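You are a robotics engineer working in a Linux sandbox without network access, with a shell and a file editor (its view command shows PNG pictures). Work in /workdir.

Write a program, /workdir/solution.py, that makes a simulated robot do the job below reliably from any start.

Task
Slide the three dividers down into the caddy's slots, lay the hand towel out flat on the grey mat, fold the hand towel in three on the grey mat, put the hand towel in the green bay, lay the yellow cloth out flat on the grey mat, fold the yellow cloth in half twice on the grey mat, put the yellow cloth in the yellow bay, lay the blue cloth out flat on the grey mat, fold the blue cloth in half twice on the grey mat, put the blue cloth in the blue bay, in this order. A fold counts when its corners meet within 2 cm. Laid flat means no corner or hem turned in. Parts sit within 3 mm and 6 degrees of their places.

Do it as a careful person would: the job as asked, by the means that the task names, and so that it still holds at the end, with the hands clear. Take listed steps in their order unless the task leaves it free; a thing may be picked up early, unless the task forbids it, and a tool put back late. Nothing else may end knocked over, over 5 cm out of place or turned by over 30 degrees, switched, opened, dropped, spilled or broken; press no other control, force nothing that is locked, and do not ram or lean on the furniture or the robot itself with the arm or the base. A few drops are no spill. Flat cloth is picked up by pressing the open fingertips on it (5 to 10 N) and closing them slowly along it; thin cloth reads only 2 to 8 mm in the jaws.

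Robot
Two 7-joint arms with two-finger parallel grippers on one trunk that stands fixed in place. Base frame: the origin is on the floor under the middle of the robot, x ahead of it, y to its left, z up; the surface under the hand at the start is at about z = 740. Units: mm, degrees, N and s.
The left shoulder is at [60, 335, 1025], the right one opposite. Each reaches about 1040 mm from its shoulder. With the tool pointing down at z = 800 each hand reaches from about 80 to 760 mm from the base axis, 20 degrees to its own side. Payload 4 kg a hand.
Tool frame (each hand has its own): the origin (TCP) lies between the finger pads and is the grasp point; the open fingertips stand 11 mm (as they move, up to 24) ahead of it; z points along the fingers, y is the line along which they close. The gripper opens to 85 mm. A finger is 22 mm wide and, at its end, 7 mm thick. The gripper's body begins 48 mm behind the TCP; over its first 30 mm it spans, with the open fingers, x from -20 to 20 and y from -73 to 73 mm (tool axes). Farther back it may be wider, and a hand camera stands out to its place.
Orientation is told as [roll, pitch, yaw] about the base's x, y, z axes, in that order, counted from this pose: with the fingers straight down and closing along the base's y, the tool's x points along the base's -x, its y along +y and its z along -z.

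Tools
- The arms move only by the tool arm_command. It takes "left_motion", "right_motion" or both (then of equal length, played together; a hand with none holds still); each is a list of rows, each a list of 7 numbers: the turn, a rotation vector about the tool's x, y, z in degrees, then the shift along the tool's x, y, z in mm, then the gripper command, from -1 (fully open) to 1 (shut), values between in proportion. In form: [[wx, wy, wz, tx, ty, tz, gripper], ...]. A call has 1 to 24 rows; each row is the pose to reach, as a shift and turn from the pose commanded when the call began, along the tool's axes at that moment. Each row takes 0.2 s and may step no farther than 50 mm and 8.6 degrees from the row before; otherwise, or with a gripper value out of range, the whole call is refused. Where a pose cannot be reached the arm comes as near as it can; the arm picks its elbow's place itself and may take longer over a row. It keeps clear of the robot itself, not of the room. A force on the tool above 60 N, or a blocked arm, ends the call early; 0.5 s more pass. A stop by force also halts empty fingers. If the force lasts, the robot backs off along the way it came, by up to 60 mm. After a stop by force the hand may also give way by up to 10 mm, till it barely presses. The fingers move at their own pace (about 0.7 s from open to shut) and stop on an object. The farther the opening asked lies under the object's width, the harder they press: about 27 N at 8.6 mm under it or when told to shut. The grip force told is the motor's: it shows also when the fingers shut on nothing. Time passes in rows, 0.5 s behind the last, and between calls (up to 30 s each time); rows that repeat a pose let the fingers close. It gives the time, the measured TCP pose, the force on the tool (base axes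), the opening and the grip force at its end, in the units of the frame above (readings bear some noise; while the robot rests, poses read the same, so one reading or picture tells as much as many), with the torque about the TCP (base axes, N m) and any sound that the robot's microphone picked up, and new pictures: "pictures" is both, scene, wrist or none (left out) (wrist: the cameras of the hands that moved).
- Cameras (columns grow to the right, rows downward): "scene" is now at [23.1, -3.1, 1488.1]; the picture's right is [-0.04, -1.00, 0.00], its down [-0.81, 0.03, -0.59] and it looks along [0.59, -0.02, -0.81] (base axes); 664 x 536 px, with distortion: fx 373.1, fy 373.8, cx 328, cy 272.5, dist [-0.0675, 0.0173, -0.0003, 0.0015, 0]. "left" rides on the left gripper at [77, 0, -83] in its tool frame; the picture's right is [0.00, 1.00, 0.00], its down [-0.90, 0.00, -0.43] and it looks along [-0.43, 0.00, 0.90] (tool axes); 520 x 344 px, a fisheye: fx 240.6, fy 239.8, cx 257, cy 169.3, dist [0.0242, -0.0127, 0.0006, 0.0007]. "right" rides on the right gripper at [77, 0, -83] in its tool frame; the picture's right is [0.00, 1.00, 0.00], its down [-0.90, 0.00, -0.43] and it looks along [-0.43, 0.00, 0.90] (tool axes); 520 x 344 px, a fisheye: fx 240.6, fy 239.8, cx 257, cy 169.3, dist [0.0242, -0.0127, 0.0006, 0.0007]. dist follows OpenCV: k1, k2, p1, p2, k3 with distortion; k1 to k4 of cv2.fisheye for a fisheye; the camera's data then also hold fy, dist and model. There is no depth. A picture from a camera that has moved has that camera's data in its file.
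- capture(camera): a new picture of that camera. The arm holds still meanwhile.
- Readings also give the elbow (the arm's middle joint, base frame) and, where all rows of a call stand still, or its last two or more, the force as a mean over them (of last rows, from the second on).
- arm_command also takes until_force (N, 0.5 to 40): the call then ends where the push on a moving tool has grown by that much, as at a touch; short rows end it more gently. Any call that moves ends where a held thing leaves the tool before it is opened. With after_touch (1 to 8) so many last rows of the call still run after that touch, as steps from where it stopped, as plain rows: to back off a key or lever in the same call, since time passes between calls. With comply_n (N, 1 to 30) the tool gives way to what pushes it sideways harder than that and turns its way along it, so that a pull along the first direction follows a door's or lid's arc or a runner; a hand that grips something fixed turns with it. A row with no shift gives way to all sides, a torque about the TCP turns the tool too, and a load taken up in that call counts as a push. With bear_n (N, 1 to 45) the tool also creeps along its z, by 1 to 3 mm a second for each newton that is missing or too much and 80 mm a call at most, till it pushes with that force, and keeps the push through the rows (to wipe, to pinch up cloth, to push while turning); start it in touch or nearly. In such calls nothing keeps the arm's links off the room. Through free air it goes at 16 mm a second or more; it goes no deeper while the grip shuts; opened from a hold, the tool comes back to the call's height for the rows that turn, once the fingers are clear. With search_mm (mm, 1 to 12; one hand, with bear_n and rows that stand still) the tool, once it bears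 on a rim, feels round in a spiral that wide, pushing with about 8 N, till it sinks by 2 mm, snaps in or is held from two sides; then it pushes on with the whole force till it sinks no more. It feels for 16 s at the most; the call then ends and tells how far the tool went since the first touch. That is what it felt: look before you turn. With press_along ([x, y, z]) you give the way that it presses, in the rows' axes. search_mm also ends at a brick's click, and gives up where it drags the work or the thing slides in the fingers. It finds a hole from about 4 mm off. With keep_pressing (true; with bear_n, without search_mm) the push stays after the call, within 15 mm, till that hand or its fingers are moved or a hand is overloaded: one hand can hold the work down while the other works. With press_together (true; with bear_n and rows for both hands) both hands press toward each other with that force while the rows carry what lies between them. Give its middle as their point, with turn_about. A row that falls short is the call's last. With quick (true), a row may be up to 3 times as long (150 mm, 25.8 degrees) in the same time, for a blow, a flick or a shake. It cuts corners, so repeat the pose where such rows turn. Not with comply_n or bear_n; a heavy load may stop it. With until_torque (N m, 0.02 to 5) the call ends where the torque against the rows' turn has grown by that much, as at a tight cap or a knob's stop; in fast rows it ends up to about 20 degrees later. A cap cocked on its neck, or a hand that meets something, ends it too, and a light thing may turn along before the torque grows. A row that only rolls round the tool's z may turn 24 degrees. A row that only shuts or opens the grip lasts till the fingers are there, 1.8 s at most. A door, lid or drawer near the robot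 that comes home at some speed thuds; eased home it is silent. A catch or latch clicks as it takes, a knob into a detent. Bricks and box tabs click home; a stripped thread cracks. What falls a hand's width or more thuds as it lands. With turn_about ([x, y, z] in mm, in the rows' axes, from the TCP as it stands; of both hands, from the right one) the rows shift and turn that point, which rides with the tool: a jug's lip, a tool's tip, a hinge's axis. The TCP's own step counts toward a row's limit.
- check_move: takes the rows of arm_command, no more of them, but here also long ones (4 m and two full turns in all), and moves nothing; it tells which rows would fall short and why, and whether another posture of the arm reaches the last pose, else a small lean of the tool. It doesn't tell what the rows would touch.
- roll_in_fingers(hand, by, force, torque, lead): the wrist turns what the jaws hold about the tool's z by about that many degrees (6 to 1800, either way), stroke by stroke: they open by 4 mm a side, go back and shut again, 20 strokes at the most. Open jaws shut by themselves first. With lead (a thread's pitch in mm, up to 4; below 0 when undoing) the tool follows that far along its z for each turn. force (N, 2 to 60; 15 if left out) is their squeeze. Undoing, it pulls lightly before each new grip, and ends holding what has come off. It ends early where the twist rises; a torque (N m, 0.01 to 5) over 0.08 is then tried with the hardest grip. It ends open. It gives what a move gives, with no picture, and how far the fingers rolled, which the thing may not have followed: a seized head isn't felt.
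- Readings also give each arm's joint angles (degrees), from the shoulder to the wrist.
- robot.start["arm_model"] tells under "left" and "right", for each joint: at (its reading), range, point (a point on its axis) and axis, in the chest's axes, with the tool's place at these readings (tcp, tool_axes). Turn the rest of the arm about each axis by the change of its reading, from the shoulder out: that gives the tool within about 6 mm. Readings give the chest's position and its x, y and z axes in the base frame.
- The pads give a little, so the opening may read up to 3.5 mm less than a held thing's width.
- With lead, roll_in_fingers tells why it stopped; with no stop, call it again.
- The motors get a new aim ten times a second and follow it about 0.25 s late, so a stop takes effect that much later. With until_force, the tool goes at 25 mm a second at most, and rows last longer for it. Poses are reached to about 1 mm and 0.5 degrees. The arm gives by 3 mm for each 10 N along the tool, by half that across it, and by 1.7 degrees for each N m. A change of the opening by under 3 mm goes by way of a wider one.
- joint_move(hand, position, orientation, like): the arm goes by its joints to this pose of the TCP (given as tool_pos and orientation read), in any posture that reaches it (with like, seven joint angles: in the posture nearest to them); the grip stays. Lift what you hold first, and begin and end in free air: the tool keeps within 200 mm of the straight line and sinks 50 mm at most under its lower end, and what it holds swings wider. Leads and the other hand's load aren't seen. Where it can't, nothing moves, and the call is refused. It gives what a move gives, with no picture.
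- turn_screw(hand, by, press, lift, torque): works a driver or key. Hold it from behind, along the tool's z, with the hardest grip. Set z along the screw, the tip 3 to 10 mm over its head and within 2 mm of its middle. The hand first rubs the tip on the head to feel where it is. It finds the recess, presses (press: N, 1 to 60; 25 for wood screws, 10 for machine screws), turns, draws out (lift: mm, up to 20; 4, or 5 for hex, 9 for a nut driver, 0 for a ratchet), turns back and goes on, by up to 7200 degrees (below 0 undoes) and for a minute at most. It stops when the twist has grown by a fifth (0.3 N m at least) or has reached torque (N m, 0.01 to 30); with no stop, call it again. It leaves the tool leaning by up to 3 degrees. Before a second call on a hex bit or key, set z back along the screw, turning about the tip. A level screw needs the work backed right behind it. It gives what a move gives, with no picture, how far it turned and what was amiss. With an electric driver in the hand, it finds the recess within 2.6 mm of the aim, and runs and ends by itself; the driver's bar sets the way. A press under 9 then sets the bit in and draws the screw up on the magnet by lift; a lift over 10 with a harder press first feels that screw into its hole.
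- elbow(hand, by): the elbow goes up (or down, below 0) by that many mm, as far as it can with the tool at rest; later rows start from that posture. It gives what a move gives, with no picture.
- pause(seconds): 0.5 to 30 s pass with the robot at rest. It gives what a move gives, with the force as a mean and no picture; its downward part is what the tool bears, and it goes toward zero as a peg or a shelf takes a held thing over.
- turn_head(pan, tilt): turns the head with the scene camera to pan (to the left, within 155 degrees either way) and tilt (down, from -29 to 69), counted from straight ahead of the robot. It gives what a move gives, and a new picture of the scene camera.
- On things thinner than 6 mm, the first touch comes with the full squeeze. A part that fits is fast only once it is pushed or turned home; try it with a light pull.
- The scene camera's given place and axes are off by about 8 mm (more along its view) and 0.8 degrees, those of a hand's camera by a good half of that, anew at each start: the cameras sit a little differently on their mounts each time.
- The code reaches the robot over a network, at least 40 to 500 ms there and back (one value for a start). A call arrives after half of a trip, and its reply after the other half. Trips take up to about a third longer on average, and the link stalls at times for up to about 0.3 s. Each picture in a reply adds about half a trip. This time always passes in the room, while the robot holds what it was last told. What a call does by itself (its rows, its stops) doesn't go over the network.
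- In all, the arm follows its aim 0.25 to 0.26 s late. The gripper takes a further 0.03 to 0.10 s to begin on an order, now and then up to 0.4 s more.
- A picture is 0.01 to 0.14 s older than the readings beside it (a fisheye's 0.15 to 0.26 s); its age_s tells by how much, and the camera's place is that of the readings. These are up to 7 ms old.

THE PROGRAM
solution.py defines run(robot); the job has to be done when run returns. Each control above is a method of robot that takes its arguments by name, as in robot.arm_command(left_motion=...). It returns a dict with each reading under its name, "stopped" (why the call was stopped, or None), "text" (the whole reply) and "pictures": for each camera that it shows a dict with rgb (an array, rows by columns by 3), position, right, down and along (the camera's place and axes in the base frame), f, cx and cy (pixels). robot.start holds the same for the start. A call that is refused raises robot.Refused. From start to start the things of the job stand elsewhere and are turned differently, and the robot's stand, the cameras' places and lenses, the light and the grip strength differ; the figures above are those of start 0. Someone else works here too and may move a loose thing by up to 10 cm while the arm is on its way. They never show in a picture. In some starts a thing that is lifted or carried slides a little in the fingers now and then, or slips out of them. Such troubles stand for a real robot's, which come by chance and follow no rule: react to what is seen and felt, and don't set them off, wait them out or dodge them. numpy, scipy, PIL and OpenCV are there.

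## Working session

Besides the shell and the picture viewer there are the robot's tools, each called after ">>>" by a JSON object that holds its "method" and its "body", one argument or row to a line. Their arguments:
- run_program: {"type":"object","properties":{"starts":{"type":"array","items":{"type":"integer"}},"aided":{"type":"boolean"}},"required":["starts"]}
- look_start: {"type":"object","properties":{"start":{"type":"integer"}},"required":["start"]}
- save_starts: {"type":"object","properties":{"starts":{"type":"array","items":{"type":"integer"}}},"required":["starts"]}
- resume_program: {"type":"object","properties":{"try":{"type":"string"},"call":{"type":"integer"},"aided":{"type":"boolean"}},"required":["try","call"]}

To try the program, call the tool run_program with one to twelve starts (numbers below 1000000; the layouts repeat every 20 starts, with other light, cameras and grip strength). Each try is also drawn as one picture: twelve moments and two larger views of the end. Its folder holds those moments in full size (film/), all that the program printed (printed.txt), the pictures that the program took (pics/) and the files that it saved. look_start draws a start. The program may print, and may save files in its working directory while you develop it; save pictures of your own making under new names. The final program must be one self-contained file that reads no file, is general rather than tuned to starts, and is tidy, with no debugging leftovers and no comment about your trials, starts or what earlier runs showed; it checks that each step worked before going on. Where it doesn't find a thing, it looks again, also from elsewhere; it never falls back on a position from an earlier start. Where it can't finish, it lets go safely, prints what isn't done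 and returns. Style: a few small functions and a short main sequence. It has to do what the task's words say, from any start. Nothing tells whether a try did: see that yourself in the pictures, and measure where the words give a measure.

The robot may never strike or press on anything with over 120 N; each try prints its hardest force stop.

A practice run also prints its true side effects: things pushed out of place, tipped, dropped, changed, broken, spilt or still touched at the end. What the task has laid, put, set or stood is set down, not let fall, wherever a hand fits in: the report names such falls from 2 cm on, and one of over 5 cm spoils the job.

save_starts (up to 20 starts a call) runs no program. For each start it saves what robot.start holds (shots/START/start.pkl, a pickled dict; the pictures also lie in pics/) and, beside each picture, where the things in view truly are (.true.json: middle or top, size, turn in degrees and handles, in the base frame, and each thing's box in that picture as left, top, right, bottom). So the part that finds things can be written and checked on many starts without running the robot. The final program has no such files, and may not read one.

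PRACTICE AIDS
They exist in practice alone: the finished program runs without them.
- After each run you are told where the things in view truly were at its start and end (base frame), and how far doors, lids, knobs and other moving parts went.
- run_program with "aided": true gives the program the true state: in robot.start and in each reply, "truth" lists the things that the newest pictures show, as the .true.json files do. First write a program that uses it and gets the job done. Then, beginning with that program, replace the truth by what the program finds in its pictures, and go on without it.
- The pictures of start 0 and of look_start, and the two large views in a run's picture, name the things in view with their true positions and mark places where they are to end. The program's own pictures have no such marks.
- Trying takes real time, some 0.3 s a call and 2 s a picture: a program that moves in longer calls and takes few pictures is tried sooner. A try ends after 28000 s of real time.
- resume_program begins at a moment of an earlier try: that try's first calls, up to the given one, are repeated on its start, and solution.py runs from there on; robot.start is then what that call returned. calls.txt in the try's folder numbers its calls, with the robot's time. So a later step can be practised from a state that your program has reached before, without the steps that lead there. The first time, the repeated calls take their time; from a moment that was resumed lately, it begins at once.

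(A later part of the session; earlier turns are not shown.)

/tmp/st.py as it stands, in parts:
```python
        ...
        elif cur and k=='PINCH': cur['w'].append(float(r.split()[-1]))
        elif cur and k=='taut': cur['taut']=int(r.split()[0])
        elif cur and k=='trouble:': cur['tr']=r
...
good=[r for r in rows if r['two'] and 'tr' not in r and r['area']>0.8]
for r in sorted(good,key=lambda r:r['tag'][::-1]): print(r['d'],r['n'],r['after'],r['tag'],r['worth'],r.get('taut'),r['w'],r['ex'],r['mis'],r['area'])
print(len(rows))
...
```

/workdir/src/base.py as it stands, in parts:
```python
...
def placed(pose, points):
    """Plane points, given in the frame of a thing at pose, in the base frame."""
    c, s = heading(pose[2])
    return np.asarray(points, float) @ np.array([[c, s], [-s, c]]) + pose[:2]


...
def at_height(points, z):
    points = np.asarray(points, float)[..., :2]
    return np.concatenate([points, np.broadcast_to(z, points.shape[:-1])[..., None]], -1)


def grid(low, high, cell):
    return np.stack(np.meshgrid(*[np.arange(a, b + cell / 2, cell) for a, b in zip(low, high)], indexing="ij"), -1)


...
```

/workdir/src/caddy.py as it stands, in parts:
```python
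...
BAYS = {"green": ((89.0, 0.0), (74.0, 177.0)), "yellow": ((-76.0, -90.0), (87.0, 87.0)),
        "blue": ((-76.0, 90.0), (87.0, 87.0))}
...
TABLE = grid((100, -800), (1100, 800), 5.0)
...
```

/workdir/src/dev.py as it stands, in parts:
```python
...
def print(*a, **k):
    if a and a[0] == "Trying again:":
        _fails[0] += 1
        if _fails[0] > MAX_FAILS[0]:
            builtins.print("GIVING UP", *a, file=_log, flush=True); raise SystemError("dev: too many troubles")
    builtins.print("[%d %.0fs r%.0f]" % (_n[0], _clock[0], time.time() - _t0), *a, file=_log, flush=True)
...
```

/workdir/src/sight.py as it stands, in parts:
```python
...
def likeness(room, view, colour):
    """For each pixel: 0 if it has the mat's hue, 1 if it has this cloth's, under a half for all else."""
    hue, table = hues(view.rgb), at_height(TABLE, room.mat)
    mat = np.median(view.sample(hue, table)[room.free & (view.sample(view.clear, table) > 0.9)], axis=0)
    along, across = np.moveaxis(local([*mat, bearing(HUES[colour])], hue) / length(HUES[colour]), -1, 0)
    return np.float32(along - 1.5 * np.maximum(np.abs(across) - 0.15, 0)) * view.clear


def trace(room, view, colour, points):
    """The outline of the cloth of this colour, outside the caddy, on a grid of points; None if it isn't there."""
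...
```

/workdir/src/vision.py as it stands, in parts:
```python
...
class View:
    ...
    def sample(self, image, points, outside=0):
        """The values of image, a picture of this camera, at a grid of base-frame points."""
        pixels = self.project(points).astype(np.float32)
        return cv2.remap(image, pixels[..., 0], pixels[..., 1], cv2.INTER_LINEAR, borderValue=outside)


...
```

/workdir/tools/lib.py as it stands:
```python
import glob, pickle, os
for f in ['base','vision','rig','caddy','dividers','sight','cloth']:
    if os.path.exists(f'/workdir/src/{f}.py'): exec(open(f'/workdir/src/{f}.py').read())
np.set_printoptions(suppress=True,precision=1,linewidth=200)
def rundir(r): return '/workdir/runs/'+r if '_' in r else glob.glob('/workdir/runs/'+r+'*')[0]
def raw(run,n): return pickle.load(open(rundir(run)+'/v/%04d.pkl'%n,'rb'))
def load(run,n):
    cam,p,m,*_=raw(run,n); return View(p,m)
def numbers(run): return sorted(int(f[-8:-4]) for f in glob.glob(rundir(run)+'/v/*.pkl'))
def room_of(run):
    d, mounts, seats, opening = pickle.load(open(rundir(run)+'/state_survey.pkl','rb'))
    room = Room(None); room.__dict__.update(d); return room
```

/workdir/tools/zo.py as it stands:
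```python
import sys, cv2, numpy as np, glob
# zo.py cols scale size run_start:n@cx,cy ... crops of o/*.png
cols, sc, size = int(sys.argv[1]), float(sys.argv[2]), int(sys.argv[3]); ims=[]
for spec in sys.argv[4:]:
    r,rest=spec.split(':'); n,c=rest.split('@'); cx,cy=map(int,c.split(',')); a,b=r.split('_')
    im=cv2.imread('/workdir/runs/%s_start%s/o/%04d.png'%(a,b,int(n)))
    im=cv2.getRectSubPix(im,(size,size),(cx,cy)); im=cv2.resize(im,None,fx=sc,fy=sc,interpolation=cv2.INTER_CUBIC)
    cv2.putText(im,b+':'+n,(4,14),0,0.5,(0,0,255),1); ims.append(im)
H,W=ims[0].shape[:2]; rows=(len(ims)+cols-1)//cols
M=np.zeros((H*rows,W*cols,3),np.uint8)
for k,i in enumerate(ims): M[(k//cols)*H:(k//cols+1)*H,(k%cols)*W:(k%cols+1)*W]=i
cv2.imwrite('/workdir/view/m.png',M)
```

View /workdir/view/m.png

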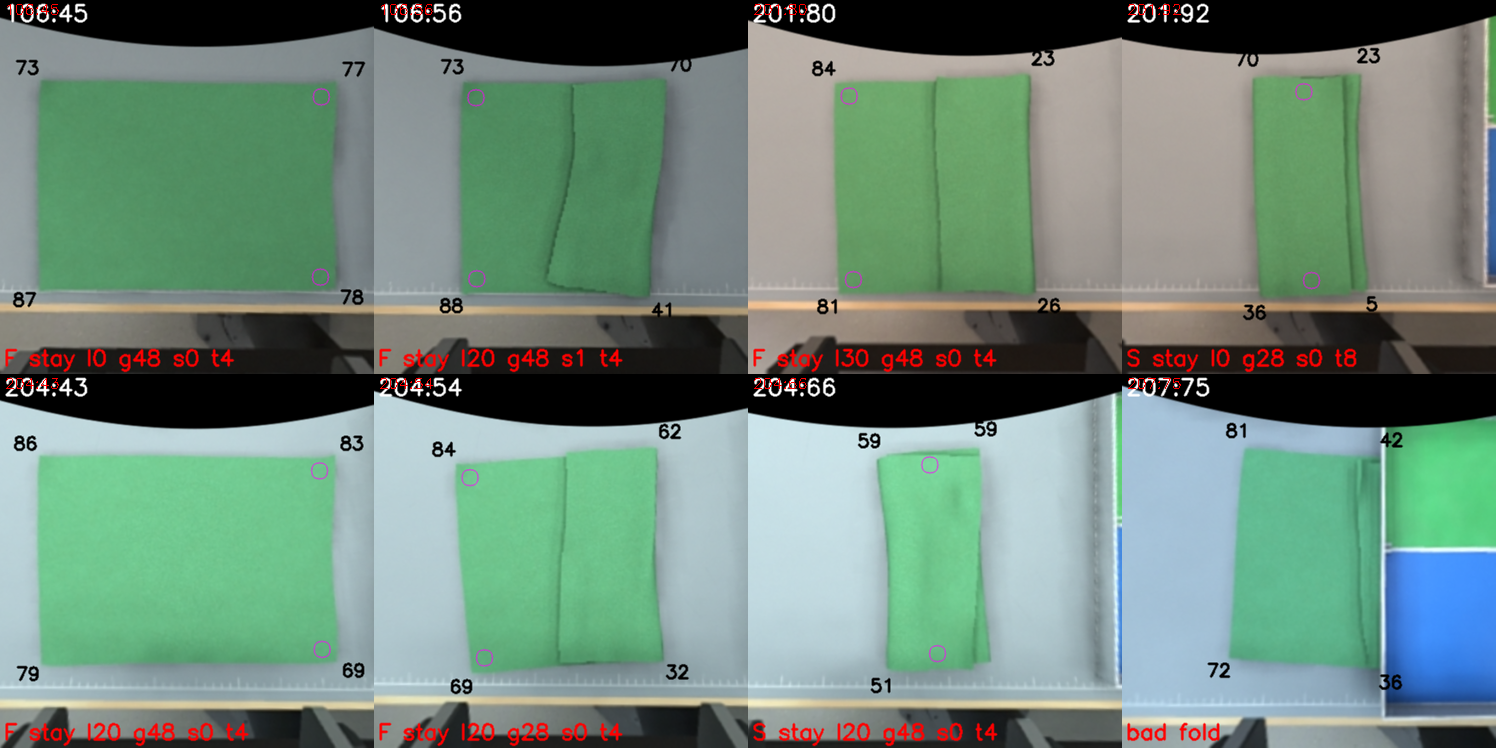

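```bash
cd /workdir && grep STOWED runs/014_*/log.txt; cat > /tmp/bay.py <<'E'
import sys; exec(open('/workdir/tools/lib.py').read())
ims=[];ls=[]
import re
for d in sorted(glob.glob('/workdir/runs/014_*')):
  for l in open(d+'/log.txt'):
    if 'STOWED' not in l: continue
    n=int(l[1:].split()[0]); c=l.split()[-1]; s=d[-3:]
    room=room_of('010_start'+s); v=load('014_start'+s,n)
    mid,half=BAYS[c]; pts=placed(room.caddy,grid(np.array(mid)-(110,190),np.array(mid)+(110,190),1.0))
    P=at_height(pts,room.mat+8)
    im=v.sample(v.rgb,P)[::-1,::-1,::-1]
    like=v.sample(cv2.GaussianBlur(likeness(room,v,c),(0,0),1.0),P)[::-1,::-1]
    ims.append(np.vstack([im,cv2.applyColorMap(np.uint8(np.clip((like-0.7)*255/0.9,0,255)),cv2.COLORMAP_JET)]))
cv2.imwrite('/workdir/view/m.png',cv2.resize(np.hstack(ims),None,fx=0.85,fy=0.85))
E
python3 /tmp/bay.py
```

```text
runs/014_start119/log.txt:[274 626s r1719] STOWED blue
runs/014_start206/log.txt:[164 383s r1177] STOWED blue
runs/014_start207/log.txt:[335 777s r2428] STOWED green
runs/014_start208/log.txt:[131 348s r995] STOWED yellow
runs/014_start208/log.txt:[235 586s r1649] STOWED blue
```

View /workdir/view/m.png

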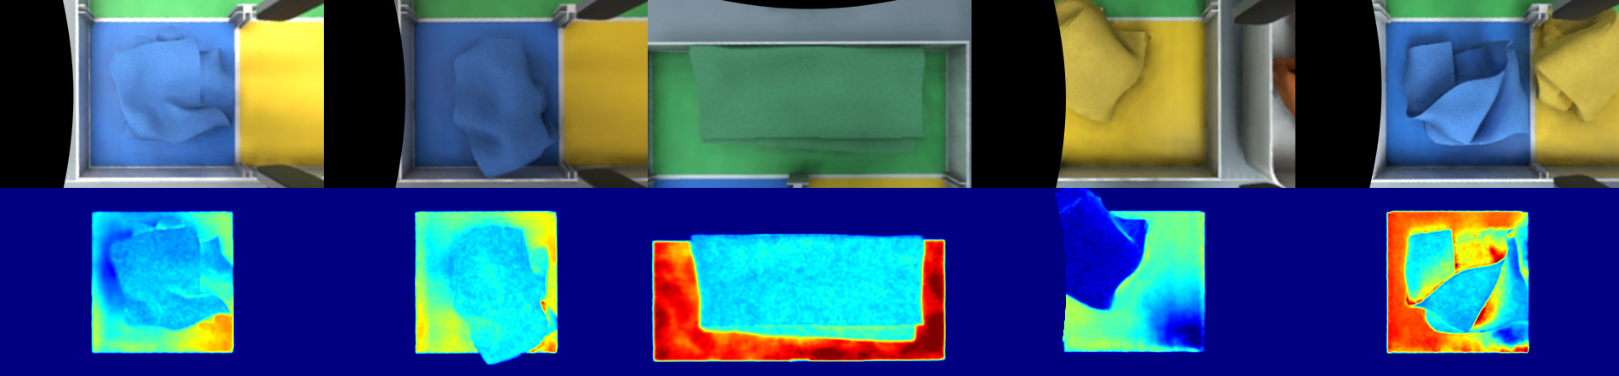

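```bash
cd /workdir && for d in runs/016_*; do grep "MIDDLE\|FOLDED\|STOW\|trouble" $d/log.txt | awk -v s=${d: -3} '/MIDDLE|STOW/{k=$4" "$5" "$6" "$7} /FOLDED|trouble/{if(k!="")print k, "|", s, $1, $4,$5,$6,$7,$8,$9,$10; k=""}'; done | grep "two 48\|mid\|one" | sort | cut -c1-100
```

```text
MIDDLE mid 66 12 | 106 [140 FOLDED? [11.9 10.8 1.6 -6.9] 11.7 
MIDDLE mid 66 12 | 111 [113 FOLDED? [5.6 1.4 6.7 2.7] 8.9 
MIDDLE mid 66 20 | 201 [90 FOLDED? [ 1.7 4.4 11.1 8.5] 8.0
MIDDLE mid 66 20 | 205 [174 FOLDED? [4.6 0.9 6.8 3.5] 3.0 
MIDDLE mid 66 20 | 206 [109 FOLDED? [ 9.9 -1.1 8.4 3.6] 14.6
MIDDLE two 48 10 | 106 [127 FOLDED? [-1.5 -0.1 2.5 -2.6] 3.8 
MIDDLE two 48 10 | 111 [100 FOLDED? [-2.3 -3.1 2.9 -0.5] 4.3 
MIDDLE two 48 10 | 119 [149 FOLDED? [-4.6 -1.2 -0.5 -3.8] 3.5 
MIDDLE two 48 10 | 201 [231 FOLDED? [ 1.7 -1.7 0.3 1.4] 8.2
MIDDLE two 48 10 | 201 [77 FOLDED? [-1.4 -0.2 1.6 1.1] 4.0 
MIDDLE two 48 10 | 202 [78 FOLDED? [-2.3 -2.1 5.2 0.2] 4.9 
MIDDLE two 48 10 | 203 [52 FOLDED? [-1.6 -1.7 -1.4 -1.2] 3.0 
MIDDLE two 48 10 | 204 [194 FOLDED? [-5.3 -3.5 2.5 -1.2] 15.0 
MIDDLE two 48 10 | 204 [78 FOLDED? [ 4.4 -2.1 -3.9 -2.8] 3.9
MIDDLE two 48 10 | 205 [161 FOLDED? [-6.1 0.4 3.2 0.2] 3.6 
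MIDDLE two 48 10 | 205 [84 FOLDED? [ 0.7 -1.7 0.4 -1.5] 2.2
MIDDLE two 48 10 | 206 [96 FOLDED? [-2.6 -0. 4. 0.9] 7.2 
MIDDLE two 48 10 | 207 [191 FOLDED? [ 0.3 0.2 2.3 -1.5] 4.8
MIDDLE two 48 10 | 207 [289 FOLDED? [-1.3 0.2 3.3 0.2] 4.5 
MIDDLE two 48 10 | 207 [91 FOLDED? [-1. -1.5 1.1 -3.2] 3.6 
MIDDLE two 48 10 | 208 [82 FOLDED? [ 1.1 -1. -1.3 -1.8] 4.9
MIDDLE two 48 10 | 209 [268 FOLDED? [-2.8 -2.2 2.1 0.9] 10.0 
MIDDLE two 48 10 | 209 [81 FOLDED? [-3.1 -0.6 10.7 -0.2] 3.1 
STOW one 48.0 0.1 | 106 [156 FOLDED? [ 0.7 13.3 -6.7 -5.4] 15.9
STOW one 48.0 0.1 | 119 [181 FOLDED? [11.7 -0.3 4. 1.3] 6.4 
STOW one 48.0 0.1 | 119 [197 FOLDED? [ 9.8 -2.7 2.5 -0.3] 4.3
STOW one 48.0 0.1 | 201 [106 FOLDED? [ 8.6 -1.9 3.4 0.1] 8.1
STOW one 58.0 0.0 | 201 [122 FOLDED? [ 5.8 -2.6 -3.1 -1.5] 6.4
STOW one 58.0 0.0 | 209 [323 FOLDED? [ 1.2 -12.1 -5.6 6.1] 8.1
STOW one 58.0 0.1 | 106 [172 FOLDED? [-0.5 19.4 -5.1 -9.5] 14.2 
STOW one 58.0 0.1 | 204 [249 FOLDED? [ 6.8 12. 20.9 2.5] 23.7
STOW one 58.0 0.2 | 205 [206 FOLDED? [ 3.9 -1.7 12. 8.5] 21.1
STOW one 58.0 0.2 | 207 [138 FOLDED? [-28.6 23.2 52.3 -8.5] 16.3 
STOW one 58.0 0.3 | 209 [131 FOLDED? [12.6 -1.2 -7.4 -0.6] 11.1 
STOW two 48.0 7.9 | 202 [108 FOLDED? [11.6 -5.4 3.7 3.9] 12.9 
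STOW two 48.0 8.2 | 204 [233 FOLDED? [13.4 14.5 10.1 2.3] 20.7 
STOW two 48.0 9.0 | 209 [307 FOLDED? [ 2.1 3.3 -5.5 -2.6] 6.0
```

```bash
cd /workdir && cat src/dividers.py
```

```text
# ---------------------------------------------------------------- the dividers

PLATE = np.array([86.0, 15.0])      # half the length and half the height of a divider
PLATE_GRASP = 24.0                  # the TCP's height over a held divider's middle
LEAN = 15.0                         # the hand leans along a divider by so much, which gives its camera a view of the caddy
PLATE_CARRY = 60.0                  # the height of a carried divider's lower edge over the mat
HANDY = np.array([420.0, 120.0])    # both hands work easily about here


def other(hand):
    return HANDS[hand == "left"]


def easiest(hand, poses):
    return min(poses, key=lambda pose: strain(hand, pose) + 0.01 * abs(wind(hand, pose) - 170))


def slot_frame(caddy, slot):
    """A slot's pose, with its yaw pointing at the post."""
    return np.array([*placed(caddy, slot[:2]), caddy[2] + bearing(POST - slot[:2])])


def bar_plainness(light, points, pose, breadth):
    """By what share a bar is darker than what lies beside it, all along, and than what lies beyond both its ends."""
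    def at(u, v):
        return lookup(light, points, placed(pose, np.stack(np.broadcast_arrays(u, v), -1)))

    along, ends = np.linspace(-76, 76, 20), np.array([-1.0, 1.0])
    beside = np.minimum(at(along, breadth / 2 + 4), at(along, -breadth / 2 - 4))
    return min(np.percentile(1 - at(along, 0) / beside, 30), 1.3 * (1 - np.median(at(along, 0)) / at(94 * ends, 0)).min())


def dark_bars(room, view, points, height, breadths):
    """Dark bars as long as a divider, as (pose, breadth, plainness); the caddy's walls and filled slots are left out."""
    def bar(p, breadth):
        u, v = np.moveaxis(np.abs(p), -1, 0)
        inside, beside = (u < 86) & (v < breadth / 2), (u < 100) & (v < breadth / 2 + 8)
        return inside - (beside & ~inside) * 0.8 * inside.sum() / (beside & ~inside).sum()

    usable = view.clear.copy()
    rim = CADDY_HALF * np.array([(1, 1), (1, -1), (-1, -1), (-1, 1), (1, 1)])
    for ends in [*zip(rim, rim[1:]), *[(POST, 2 * np.array(slot) - POST) for slot in room.filled]]:
        for spot in placed(room.caddy, np.linspace(*ends, 40)):
            post = [at_height(spot + (u, v), room.mat + z) for u in (-7, 7) for v in (-7, 7) for z in (0, RIM + 2)]
            cv2.fillConvexPoly(usable, cv2.convexHull(np.int32(view.project(post))), 0)
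    level, cell = at_height(points, room.mat + height), points[1, 0, 0] - points[0, 0, 0]
    light = view.sample(lightness(view.rgb), level, 1)
    dark = np.clip((0.78 - light / ndimage.grey_closing(light, int(48 / cell))) / 0.3, 0, 1)
    dark *= view.sample(usable, level) * room.on_mat(points)
    found = [matches(dark, points, lambda p: bar(p, breadth), (104, 104), range(0, 180, 3)) for breadth in breadths]
    bars = []
    for _ in range(8):
        (pose, score), breadth = max(zip((peak(points, *maps) for maps in found), breadths), key=lambda f: f[0][1])
        if score < 0.2:
            break
        for scores, turns in found:
            scores[(np.abs(local(pose, points)) < (130, 22)).all(-1) & (np.abs(wrap(turns - pose[2], 180)) < 20)] = 0
        pose, half, _ = fit_box(dark, points, pose, np.array([86.5, breadth / 2]), give=(0, 1))
        bars.append((pose, 2 * abs(half[1]), bar_plainness(light, points, pose, 2 * abs(half[1]))))
    return sorted(bars, key=lambda bar: -bar[2])


def look_at_bar(room, hand, guess):
    """Looks straight down on a divider near guess, on a fallen one first. Gives its pose and its breadth, or None."""
    def rank(bar):
        aside = abs(local(bar[0], view.origin)[1])
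        return aside - 200 * (bar[1] > 11 + 0.14 * aside)

    rig = room.rig
    for _ in range(4):
        poses = [rig.overlook(hand, at_height(guess, room.mat + 20), 250, yaw, pitch)
                 for yaw in (guess[2], guess[2] + 180) for pitch in (0, 10)]
        rig.travel({hand: easiest(hand, poses)}, room.mat + 110, opening=OPEN, rest=1)
        view = rig.look(hand)
        points = grid(guess[:2] - 150, guess[:2] + 150, 1.5)
        bars = [bar for bar in dark_bars(room, view, points, RIM - 2, (5, 14)) if bar[1] < 20 and bar[2] > 0.19]
        bars += [bar for bar in dark_bars(room, view, points, 8, (28,)) if 20 < bar[1] < 38 and bar[2] > 0.3]
        print("bars", [(p, round(b), round(q, 2)) for p, b, q in bars])
        if not bars:
            return None
        pose, breadth, _ = min(bars, key=rank)
        if (np.abs(local(pose, guess)) < (25, 10)).all():
            return pose, breadth
        guess = pose
    return None


def find_divider(room):
    """A divider that is in no slot yet: the hand to take it with, its pose and its breadth seen from above."""
    view = room.rig.look("scene")
    room.map_mat(view)
    guesses = [bar[0] for bar in dark_bars(room, view, grid((200, -500), (950, 700), 2.5), 17, (12, 26))[:3]]
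    for guess in guesses + [np.array([*placed(room.caddy, mid), room.caddy[2] + 90]) for mid, _ in BAYS.values()]:
        hand = min(HANDS, key=lambda h: length(guess[:2] - SHOULDER[h][:2]))
        room.park(other(hand))
        found = look_at_bar(room, hand, guess)
        if found:
            return hand, *found
    raise Trouble("no divider is to be seen")


def holding_pose(hand, pose, z, lean):
    """A hand's pose for an upright divider with its middle at pose and z, leaning along it toward the shoulder."""
    yaws = (pose[2], pose[2] + 180)
    return easiest(hand, [np.array([*(pose[:2] + 0.4 * lean * heading(yaw)), z + PLATE_GRASP, 0, lean, yaw]) for yaw in yaws])


def clamp_bar(room, hand, pose, opening):
    """Straddles a fallen divider, feels for what it lies on and shuts. Gives the width that is held."""
    rig = room.rig
    above = easiest(hand, [np.array([*pose[:2], room.mat + 85, 0, 0, yaw]) for yaw in (pose[2], pose[2] + 180)])
    rig.move({hand: above}, opening=opening)
    rig.move({hand: shifted(above, dz=-72)}, speed=25, until_force=3)
    rig.grip([hand], 0, rows=8, bear_n=2)
    rig.move({hand: shifted(rig.pose(hand), dz=15)}, speed=40)
    return rig.width(hand)


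def lay_bar(room, hand, spot):
    """Lays a divider that is held by its edges flat on the free mat, along x."""
    rig = room.rig
    above = easiest(hand, [np.array([*spot, room.mat + 60, 0, 0, yaw]) for yaw in (0, 180)])
    if not rig.travel({hand: above}, room.mat + 85, speed=150):
        rig.move({hand: shifted(above, dz=-45)}, speed=25, until_force=3)
    rig.grip([hand], 46)
    rig.move({hand: shifted(rig.pose(hand), dz=60)})


def hand_over(room, pose):
    """The left hand lifts a divider that lies flat along x by its edges, and the right one takes it by its faces."""
    rig = room.rig
    pose = np.array([*pose[:2], wrap(pose[2], 180)])
    if not 25 < clamp_bar(room, "left", np.array([*placed(pose, (50, 0)), pose[2]]), 46) < 33:
        raise Trouble("the fallen divider was missed")
    slant = np.sqrt(0.5)
    middle = at_height(pose[:2], room.mat + 60)
    giver = np.array([*middle + (50, 20.5 * slant, 20.5 * slant), 45, 0, 180])
    taker = np.array([*middle + (-10, -PLATE_GRASP * slant, PLATE_GRASP * slant), 45, 0, 0])
    ready = shifted(taker, dy=-35, dz=35)
    if rig.move({"left": [shifted(rig.pose("left"), dz=30), giver]}, speed=100):
        raise Trouble("the fallen divider slipped")
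    rig.travel({"right": shifted(ready, dy=-50, dz=50)}, room.mat + 140, opening=30)
    rig.move({"right": [ready, taker]}, speed=60)
    rig.grip(["right"], 0, rows=5)
    rig.grip(["left"], 48)
    rig.move({"left": shifted(giver, dy=70, dz=70)}, speed=100)
    room.park("left")
    rig.move({"right": np.array([*middle[:2], room.mat + PLATE_CARRY + 40, 0, 0, 0])}, speed=100)


def take_divider(room):
    """Takes a divider upright, from its holder or from where it fell. Gives the hand."""
    rig = room.rig
    for _ in range(3):
        hand, pose, breadth = find_divider(room)
        spot = room.free_spot((125, 70), HANDY)
        if breadth < 10:
            hold = holding_pose(hand, pose, room.mat + FLOOR + PLATE[1], LEAN)
            rig.move({hand: shifted(hold, dz=28)}, opening=26)
            if not rig.move({hand: hold}, speed=25, until_force=5):
                rig.grip([hand], 0, rows=4)
            rig.move({hand: shifted(rig.pose(hand), dz=42)}, speed=100)
            return hand
        if hand == "left" and breadth > 26 and abs(wrap(pose[2], 180)) < 15 and length(pose[:2] - spot) < 160:
            hand_over(room, pose)
            return "right"
        if clamp_bar(room, hand, pose, 46) < 6:
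            rig.move({hand: shifted(rig.pose(hand), dz=30)}, speed=100)
            return hand
        lay_bar(room, hand, spot)
        room.park(hand)
    raise Trouble("a fallen divider could not be taken up")


def plate_in_plane(view, frame, z):
    """A divider in the upright plane through frame: how far along it, how high and at what slope, and how plainly."""
    def rim(p):
        beyond = (np.abs(p) - PLATE).max(-1) - 0.5
        return np.where(np.abs(beyond) < 5, -np.sign(beyond), 0)

    points = grid((-160, -50), (160, 50), 1.0)
    dark = view.sample(darkness(view.rgb), at_height(placed(frame, points * [1, 0]), z + points[..., 1]))
    rough, _ = peak(points, *matches(dark, points, rim, (95, 60), range(-24, 25, 2)))
    pose, _, contrast = fit_box(dark, points, rough, PLATE + 0.7)
    return pose + [0, z, 0], contrast


def side_views(room, hand, frame, height):
    """Poses from which a hand's camera sees the faces of a divider that stands at frame."""
    return [room.rig.overlook(hand, at_height(placed([*frame[:2], yaw], (0, side * 175)), room.mat + height), 215, yaw)
            for yaw in (frame[2], frame[2] + 180) for side in (-1, 1)]


def holds_divider(rig, hand):
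    return rig.opening[hand] == 0 and 1.5 < rig.width(hand) < 6


def carry_divider(room, hand, frame):
    rig = room.rig
    hover = holding_pose(hand, frame, room.mat + PLATE_CARRY + PLATE[1], LEAN * (rig.pose(hand)[4] > LEAN / 2))
    if not holds_divider(rig, hand) or rig.travel({hand: hover}, hover[2], speed=160, rest=1) or not holds_divider(rig, hand):
        raise Trouble("the divider is not in the fingers")


def inspect_grasp(room, hand):
    """Shows the held divider to the other hand. Gives the TCP's place in its frame and the pitch that levels it."""
    rig, watcher = room.rig, other(hand)
    carry_divider(room, hand, np.array([*room.free_spot((125, 70), HANDY), 0]))
    now = rig.pose(hand)
    frame = now[[0, 1, 5]]
    poses = [pose for pose in side_views(room, watcher, frame, PLATE_CARRY - 15) if (pose[1] - now[1]) * SIDE[watcher] > 0]
    rig.travel({watcher: easiest(watcher, poses)}, room.mat + 130, opening=OPEN, rest=1)
    seen, contrast = plate_in_plane(rig.look(watcher), frame, now[2] - PLATE_GRASP)
    room.park(watcher)
    print("seen", seen, contrast, now)
    if contrast < 0.3:
        raise Trouble("the divider is not seen in the hand")
    return local(seen, (0, now[2])), now[4] + seen[2]


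def sight_caddy(room, hand):
    """Corrects the caddy's pose by a picture from a hand's camera, and gives that view."""
    picture = room.rig.picture(hand)
    pose, mount = fit_caddy([picture], room.caddy, room.mat + FLOOR, room.rig.mounts[hand])
    print("caddy", pose)
    room.sure = pose is not None
    if not room.sure:
        raise Trouble("the caddy is not where it was")
    room.caddy = pose
    return View(picture, mount)


def push_in(room, hand, slot, grasp, overshoot):
    """Tips one end of the held divider into its slot, slides it up to the post, levels it and pushes it home."""
    def carrying(along, z, slope):
        """The hand's pose that has the divider's middle so far toward the post, at z, with that end sloping up."""
        ahead, up = placed([0, z, facing * slope], grasp[0])
        spot = placed(frame, (along + facing * ahead, 0))
        return np.array([*spot, up, 0, grasp[1] - facing * slope, frame[2] + 90 - 90 * facing])

    rig = room.rig
    carry_divider(room, hand, slot_frame(room.caddy, slot))
    sight_caddy(room, hand)
    frame = slot_frame(room.caddy, slot)
    facing = np.sign(heading(rig.pose(hand)[5]) @ heading(frame[2]))
    home, rim = room.mat + FLOOR + PLATE[1], room.mat + RIM + PLATE[1]
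    rig.move({hand: carrying(-3, rim + 9, -3)}, speed=60)
    stopped = rig.move({hand: [carrying(-3, rim - 0.5, -3), carrying(overshoot, rim - 0.5, -3),
                               carrying(overshoot, rim - 4, 0), carrying(0, rim - 8, 0)]}, speed=14, rest=2)
    print("force", rig.force(hand), rig.last[hand + "_wrist_torque"], rig.pose(hand) - carrying(0, rim - 8, 0))
    if not stopped and rig.force(hand)[2] < 6:
        rig.move({hand: carrying(0, home - 5, 0)}, speed=20, until_force=12)
        print("home", rig.force(hand), rig.pose(hand) - carrying(0, home, 0))
        if rig.pose(hand)[2] < carrying(0, home + 4, 0)[2]:
            rig.grip([hand], 24)
    rig.move({hand: shifted(rig.pose(hand), dz=50)}, speed=60, rest=1)
    if rig.opening[hand] == 0:
        raise Trouble("the divider did not go in")


def seated(room, hand, slot):
    """Whether a hand's camera shows a divider level and at the bottom of this slot."""
    frame, home = slot_frame(room.caddy, slot), room.mat + FLOOR + PLATE[1]
    pose = min(side_views(room, hand, frame, FLOOR + PLATE[1]),
               key=lambda p: 10 * strain(hand, p) + length(p[:2] - room.caddy[:2]) + abs(wrap(p[5] - room.rig.pose(hand)[5])))
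    room.rig.travel({hand: pose}, room.mat + 110, opening=OPEN, rest=1)
    view = sight_caddy(room, hand)
    (along, z, slope), contrast = plate_in_plane(view, slot_frame(room.caddy, slot), home)
    print("seated", along, z - home, slope, contrast)
    return contrast > 0.3 and abs(along) < 10 and abs(z - home) < 3.5 and abs(slope) < 1.6


def fit_divider(room, slot):
    rig, hand = room.rig, "left"
    for overshoot in (1.0, 2.0, 0.0, 1.0, 3.0, -1.0, 1.0, 2.0):
        try:
            if not holds_divider(rig, hand):
                room.park(*HANDS)
                hand = take_divider(room)
            grasp = inspect_grasp(room, hand)
            room.find_caddy()
            push_in(room, hand, slot, grasp, overshoot)
            if seated(room, hand, slot):
                room.filled.append(slot)
                return
        except Trouble as trouble:
            print("Trying again:", trouble)
    raise Trouble("a slot is still empty")
```

```bash
cd /workdir && cat > /tmp/b5.py <<'E'
import sys; exec(open('/workdir/tools/lib.py').read())
ims=[]
for spec in sys.argv[1:]:
    s,n=spec.split(':'); n=int(n); room=room_of('010_start'+s); c='yellow' if int(s)%2 else 'blue'
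    v=load('016_start'+s,n); o=trace(room,v,c,TABLE)
    pts=grid(o.middle-90,o.middle+89.5,0.6)
    def enh(im):
        g=np.log(im.astype(np.float32).sum(-1)+12); m=np.median(g[120:180,120:180]); return np.uint8(np.clip(150+(g-m)*330,0,255))
    a=enh(v.sample(v.rgb,at_height(pts,748))[::-1,::-1])
    n2=min(x for x in numbers('016_start'+s) if x>n); v2=load('016_start'+s,n2)
    b=enh(v2.sample(v2.rgb,at_height(pts,748))[::-1,::-1])
    im=np.vstack([a,b]); cv2.putText(im,spec,(4,16),0,0.6,0,2); ims.append(im); print(spec,v.origin-np.append(o.middle,740),v2.origin-np.append(o.middle,740))
cv2.imwrite('/workdir/view/m.png',np.hstack(ims))
E
python3 /tmp/b5.py 106:140 111:113 201:90 205:174 206:109
```

```text
106:140 [ 15.8  11.5 233.9] [-35.4 147.2 110.5]
111:113 [ 10.2   3.9 243.8] [-38.3 158.5 115.3]
201:90 [  1.3   2.7 237.9] [-35.6 149.5 113.7]
205:174 [  0.4  -3.6 244.7] [-34.5 156.1 122.9]
206:109 [  4.   12.5 234.5] [-31.3 147.1 113.7]
```

View /workdir/view/m.png

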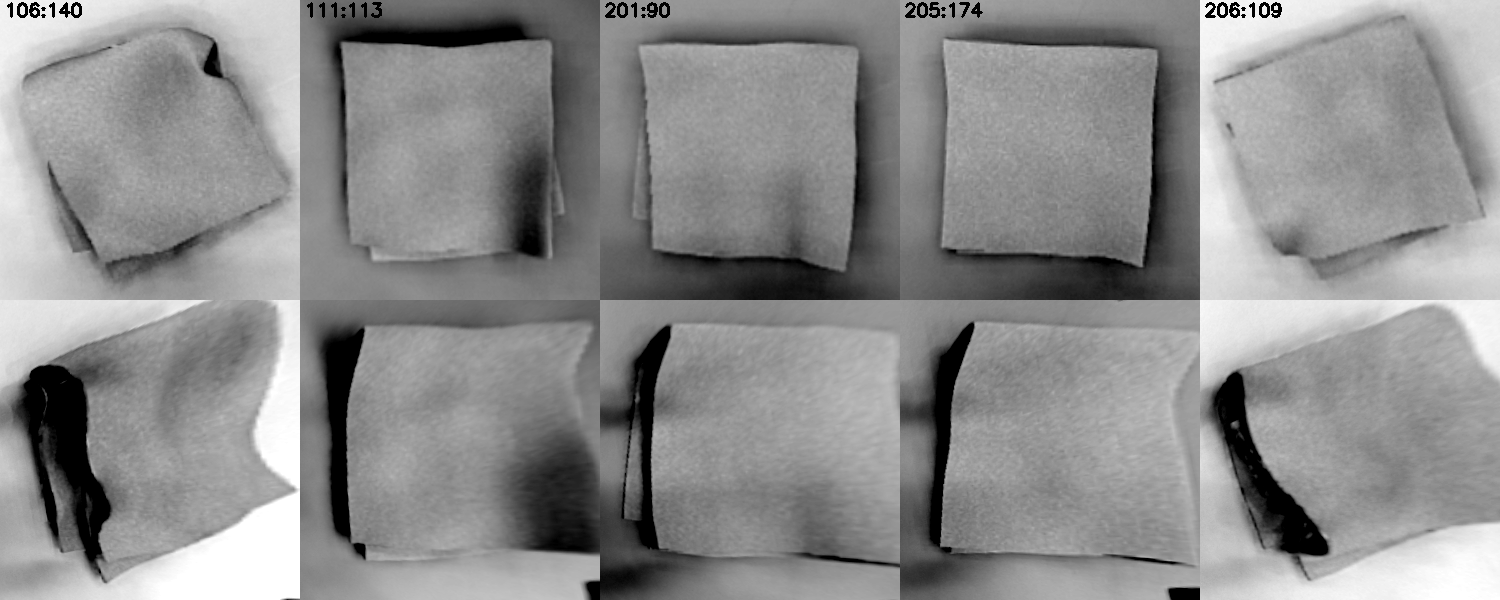

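```bash
cd /workdir && sed -i "s/        elif cur and k=='taut'/        elif cur and k=='RELEASE': cur['nat']=re.findall(r'float64.(-?[\\\\d.]+)',r)\n        elif cur and k=='taut'/; s/print(r\['d'\],r\['n'\],r\['after'\],r\['tag'\],r\['worth'\],r.get('taut'),r\['w'\]/print(r['d'],r['after'],r['tag'],r.get('nat')/; s/key=lambda r:r\['tag'\]\[::-1\]/key=lambda r:[float(x) for x in r.get('nat',[])]/" /tmp/st.py && python3 /tmp/st.py | head -32; for d in runs/014_*; do grep "FOLD\|trouble" $d/log.txt | cut -c1-200 | awk -v s=${d: -3} '/ FOLD /{n=gsub(/array/,"")} /FOLDED/{c++; if(c>1&&prev~/FOLDED/)print s,$1,n,$5,$6,$7,$8,$9,$10; prev=$0} /trouble/{prev=""}'; done
```

```text
106 83 (42, 45, 0) ['-1.0', '-1.0'] [-9.6, -12.0, -4.9, 0.3] 8.4 0.951
106 114 (42, 45, 30) ['-1.0', '-1.0'] [-7.0, -9.1, -2.7, -0.6] 7.3 0.966
111 71 (42, 45, 0) ['-1.0', '-1.0'] [-43.4, -3.8, -43.8, -6.6] 2.5 0.812
111 86 (42, 35, 0) ['-1.0', '-1.0'] [-3.7, -4.9, -5.7, -4.1] 16.3 0.966
119 135 (50, 45, 0) ['-1.0', '-1.0'] [-2.0, -2.6, -4.0, -5.8] 4.2 0.978
201 61 (50, 45, 0) ['-1.0', '-1.0'] [-1.8, -5.2, -0.9, -1.8] 5.2 0.987
201 217 (50, 45, 30) ['-1.0', '-1.0'] [-8.4, -5.0, 0.4, -2.1] 9.4 0.972
202 65 (42, 45, 55) ['-1.0', '-1.0'] [-3.7, -3.8, -3.3, -3.1] 6.8 0.98
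203 37 (42, 45, 0) ['-1.0', '-1.0'] [-5.5, -6.6, -0.8, -3.1] 4.2 0.976
204 63 (50, 45, 0) ['-1.0', '-1.0'] [-1.7, -7.3, -2.0, -4.1] 3.8 0.976
204 180 (42, 45, 55) ['-1.0', '-1.0'] [-2.9, -6.5, -3.0, -2.9] 8.1 0.972
205 70 (42, 45, 55) ['-1.0', '-1.0'] [-2.2, -8.1, -6.3, -1.2] 4.1 0.971
205 146 (50, 35, 55) ['-1.0', '-1.0'] [-3.1, -11.2, -9.3, -5.9] 3.8 0.948
206 82 (42, 35, 0) ['-1.0', '-1.0'] [-3.7, -7.5, -0.6, -3.7] 7.4 0.974
207 78 (50, 35, 55) ['-1.0', '-1.0'] [-2.0, -5.6, -2.7, -5.0] 3.7 0.977
207 275 (42, 35, 30) ['-1.0', '-1.0'] [-4.8, -8.6, 0.3, -2.0] 6.3 0.975
208 68 (42, 45, 0) ['-1.0', '-1.0'] [-3.7, -3.3, -4.2, -3.9] 3.8 0.976
209 67 (50, 35, 0) ['-1.0', '-1.0'] [-4.2, -9.6, -5.2, -0.3] 8.0 0.967
209 254 (50, 35, 0) ['-1.0', '-1.0'] [-4.0, -3.9, -1.0, -3.0] 9.9 0.981
106 68 (42, 45, 30) ['1.0', '1.0'] [4.1, -1.2, -20.2, -3.0] 13.9 0.961
106 99 (50, 35, 30) ['1.0', '1.0'] [2.4, -1.5, -22.1, -2.9] 7.9 0.956
106 252 (42, 35, 0) ['1.0', '1.0'] [-20.4, -3.7, -1.6, -1.0] 11.9 0.95
106 268 (42, 35, 30) ['1.0', '1.0'] [-5.5, -9.0, -13.2, 1.2] 10.5 0.951
111 251 (50, 45, 55) ['1.0', '1.0'] [-12.7, -4.4, -22.2, -3.2] 10.4 0.919
111 266 (50, 45, 0) ['1.0', '1.0'] [-37.5, -8.6, -18.8, -0.4] 11.8 0.867
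119 120 (42, 35, 30) ['1.0', '1.0'] [-10.6, -3.7, -24.3, -3.7] 4.7 0.923
203 209 (50, 45, 30) ['1.0', '1.0'] [-25.5, -1.7, -2.9, -2.3] 6.7 0.941
203 225 (50, 45, 55) ['1.0', '1.0'] [-43.4, -4.3, -25.2, -3.6] 6.7 0.855
204 164 (50, 35, 30) ['1.0', '1.0'] [-12.7, -4.1, -22.9, -5.2] 19.8 0.912
207 177 (42, 35, 30) ['1.0', '1.0'] [-9.6, -10.8, -2.5, -1.6] 5.4 0.956
209 49 (50, 45, 55) ['1.0', '1.0'] [5.3, -6.8, -20.3, -2.1] 7.5 0.955
209 239 (42, 45, 0) ['1.0', '1.0'] [-7.8, -1.5, -22.9, -3.3] 5.5 0.934
111 [154 2 [-11.9 21.5 4.5 26. ] 19.0
119 [260 1 [ 5.9 -0.4 5. -1.6] 11.0
201 [92 2 [ 6. 8.5 3.4 13.2] 5.1
201 [266 2 [-4.9 9.1 -4. 15.7] 4.9 
203 [300 2 [-7. 9. 9.4 27.8] 20.3 
204 [66 2 [-5.6 9.9 -4.6 9. ] 4.5
204 [185 2 [ 6.4 6. -6.1 16.3] 6.5
205 [213 2 [ 4.4 -33.2 12.7 -25.5] 13.3
206 [148 1 [ 4.5 -2.6 -5.3 4.3] 7.7
207 [157 2 [-4. 11.5 1.4 10.9] 3.6 
207 [242 2 [ 1.6 2.6 1.7 17.4] 7.6
207 [322 2 [-1.2 8.7 2.4 13.7] 5.6 
208 [117 1 [ 6.6 3.3 -5.7 2.7] 6.4
208 [221 2 [ 6.1 -13. 15.3 2.9] 8.8
208 [288 2 [-1. 8.3 4.4 -1.2] 4.2 
```

```bash
cd /workdir && cat > /tmp/b6.py <<'E'
import sys; exec(open('/workdir/tools/lib.py').read())
ims=[]
for spec in sys.argv[1:]:
    s,n,c=spec.split(':'); n=int(n); room=room_of('010_start'+s); c={'y':'yellow','b':'blue'}[c]
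    n=max(x for x in numbers('014_start'+s) if x<=n)
    v=load('014_start'+s,n); o=trace(room,v,c,TABLE)
    pts=grid(o.middle-90,o.middle+89.5,0.6)
    def enh(im):
        g=np.log(im.astype(np.float32).sum(-1)+12); m=np.median(g[120:180,120:180]); return np.uint8(np.clip(150+(g-m)*330,0,255))
    im=enh(v.sample(v.rgb,at_height(pts,748))[::-1,::-1]); cv2.putText(im,spec,(4,16),0,0.6,0,2); ims.append(im)
cv2.imwrite('/workdir/view/m.png',np.hstack(ims))
E
python3 /tmp/b6.py 119:260:b 206:148:b 208:117:y 208:221:b 204:185:y || true
cat > /tmp/tw.py <<'E'
import re,glob,numpy as np
array=np.array
for d in sorted(glob.glob('runs/014_*')):
    cur=None
    for l in open(d+'/log.txt'):
        if ' PLAN ' in l: aims=eval(l[l.index('{'):]); cur=[d[-3:],l.split()[0]] if len(aims)==2 else None
        elif cur and ' taut ' in l:
            t=l.split()[-3:]; line=np.degrees(np.arctan2(*(aims['left']-aims['right'])[1::-1]))
            cur+=[t,[round(float(np.sin(np.radians(a[5]-90*np.sign(a[3])-line))),1) for a in aims.values()]]
        elif cur and 'FLAT?' in l:
            if len(cur)>2 and float(l.split()[-1])>0.85 and ('346' in cur[2][1] or '246' in cur[2][1] or float(cur[2][1])>400): print(cur,l[l.index('FLAT?')+5:].strip())
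            cur=None
E
python3 /tmp/tw.py
```

```text
['106', '[24', ['201', '346.0', '0'], [1.0, 1.0]] [ 1.5 -4.3  1.7 -0.6] 4.2 1.002
['106', '[76', ['201', '346.0', '0'], [-1.0, -1.0]] [ 1.7 -3.3  1.5  2. ] 3.9 1.008
['106', '[125', ['204', '346.0', '0'], [-1.0, -1.0]] [ 0.9 -1.5 -0.8  2.1] 3.2 1.008
['106', '[208', ['210', '346.0', '0'], [1.0, 1.0]] [-100.9   37.3  -98.1   67.1] 11.2 0.865
['106', '[230', ['201', '346.0', '0'], [-1.0, -1.0]] [1.5 1.7 1.7 1.9] 3.5 1.018
['106', '[272', ['202', '346.0', '0'], [-1.0, -1.0]] [0.3 0.5 0.6 2.1] 3.4 1.013
['201', '[43', ['190', '404.53739529045026', '0'], [-1.0, -1.0]] [-3.2 -1.8  1.   3.1] 3.6 1.006
['201', '[228', ['202', '346.0', '0'], [-1.0, -1.0]] [ 0.6 -1.6  0.8  0.7] 4.7 1.006
['204', '[22', ['204', '346.0', '0'], [1.0, 1.0]] [ 0.7 -5.9  0.1 -0.8] 4.0 0.994
['204', '[139', ['215', '346.0', '0'], [1.0, 1.0]] [ 1.4 -3.3  0.  -0.1] 3.4 1.003
['204', '[282', ['209', '346.0', '0'], [1.0, 1.0]] [ 1.4 -3.4  0.7 -0. ] 3.7 1.003
['207', '[21', ['307', '246.0', '90'], [0.9, 1.0]] [ 0.1 -6.1 -1.4  3.1] 6.3 0.999
['207', '[106', ['210', '346.0', '0'], [-1.0, -1.0]] [-37.3   0.3   9.    4.2] 11.2 0.965
['207', '[120', ['208', '346.0', '0'], [-1.0, -1.0]] [-2.4 -3.8  0.9  2. ] 4.8 1.001
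['207', '[203', ['208', '346.0', '0'], [1.0, 1.0]] [ 2.3 -2.4  1.8 -1.3] 3.1 1.005
['207', '[279', ['208', '346.0', '0'], [1.0, 1.0]] [ 2.6 -6.4 -5.1  2.2] 5.2 0.994
['208', '[255', ['212', '346.0', '0'], [-1.0, -1.0]] [-0.1 -1.5  1.3  2. ] 3.5 1.009Traceback (most recent call last):
  File "/tmp/b6.py", line 7, in <module>
    pts=grid(o.middle-90,o.middle+89.5,0.6)
             ^^^^^^^^
AttributeError: 'NoneType' object has no attribute 'middle'
```

View /workdir/view/m.png

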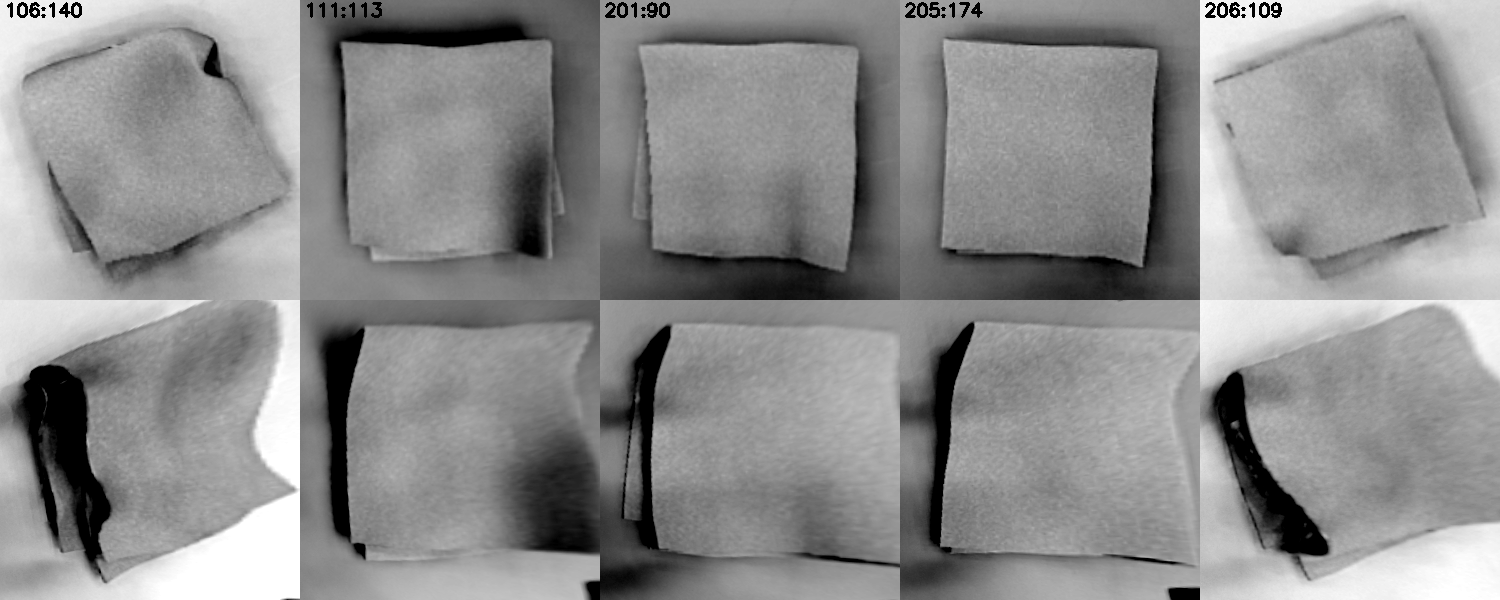

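```bash
cd /workdir && python3 tools/zo.py 5 1.6 190 014_119:260@220,220 014_206:150@220,220 014_208:117@220,220 014_208:221@220,220 2>&1 | tail -1; ls runs/014_start206/o runs/014_start208/o | tr '\n' ' '
```

```text
[ WARN:0@0.042] global loadsave.cpp:275 findDecoder imread_('/workdir/runs/014_start206/o/0150.png'): can't open/read file: check file path/integrity
runs/014_start206/o: 0006.png 0019.png 0036.png 0053.png 0065.png 0077.png 0091.png 0107.png 0123.png 0135.png 0148.png 0164.png 0169.png 0188.png 0203.png 0219.png 0238.png 0253.png 0272.png 0286.png 0306.png  runs/014_start208/o: 0006.png 0020.png 0035.png 0049.png 0065.png 0079.png 0094.png 0106.png 0117.png 0131.png 0137.png 0149.png 0163.png 0173.png 0193.png 0204.png 0221.png 0235.png 0241.png 0255.png 0277.png 0288.png 
```

```bash
cd /workdir && python3 tools/zo.py 5 1.55 190 014_119:260@220,220 014_206:148@220,220 014_208:117@220,220 014_208:221@220,220 014_204:185@220,220
```

```text
(no output)
```

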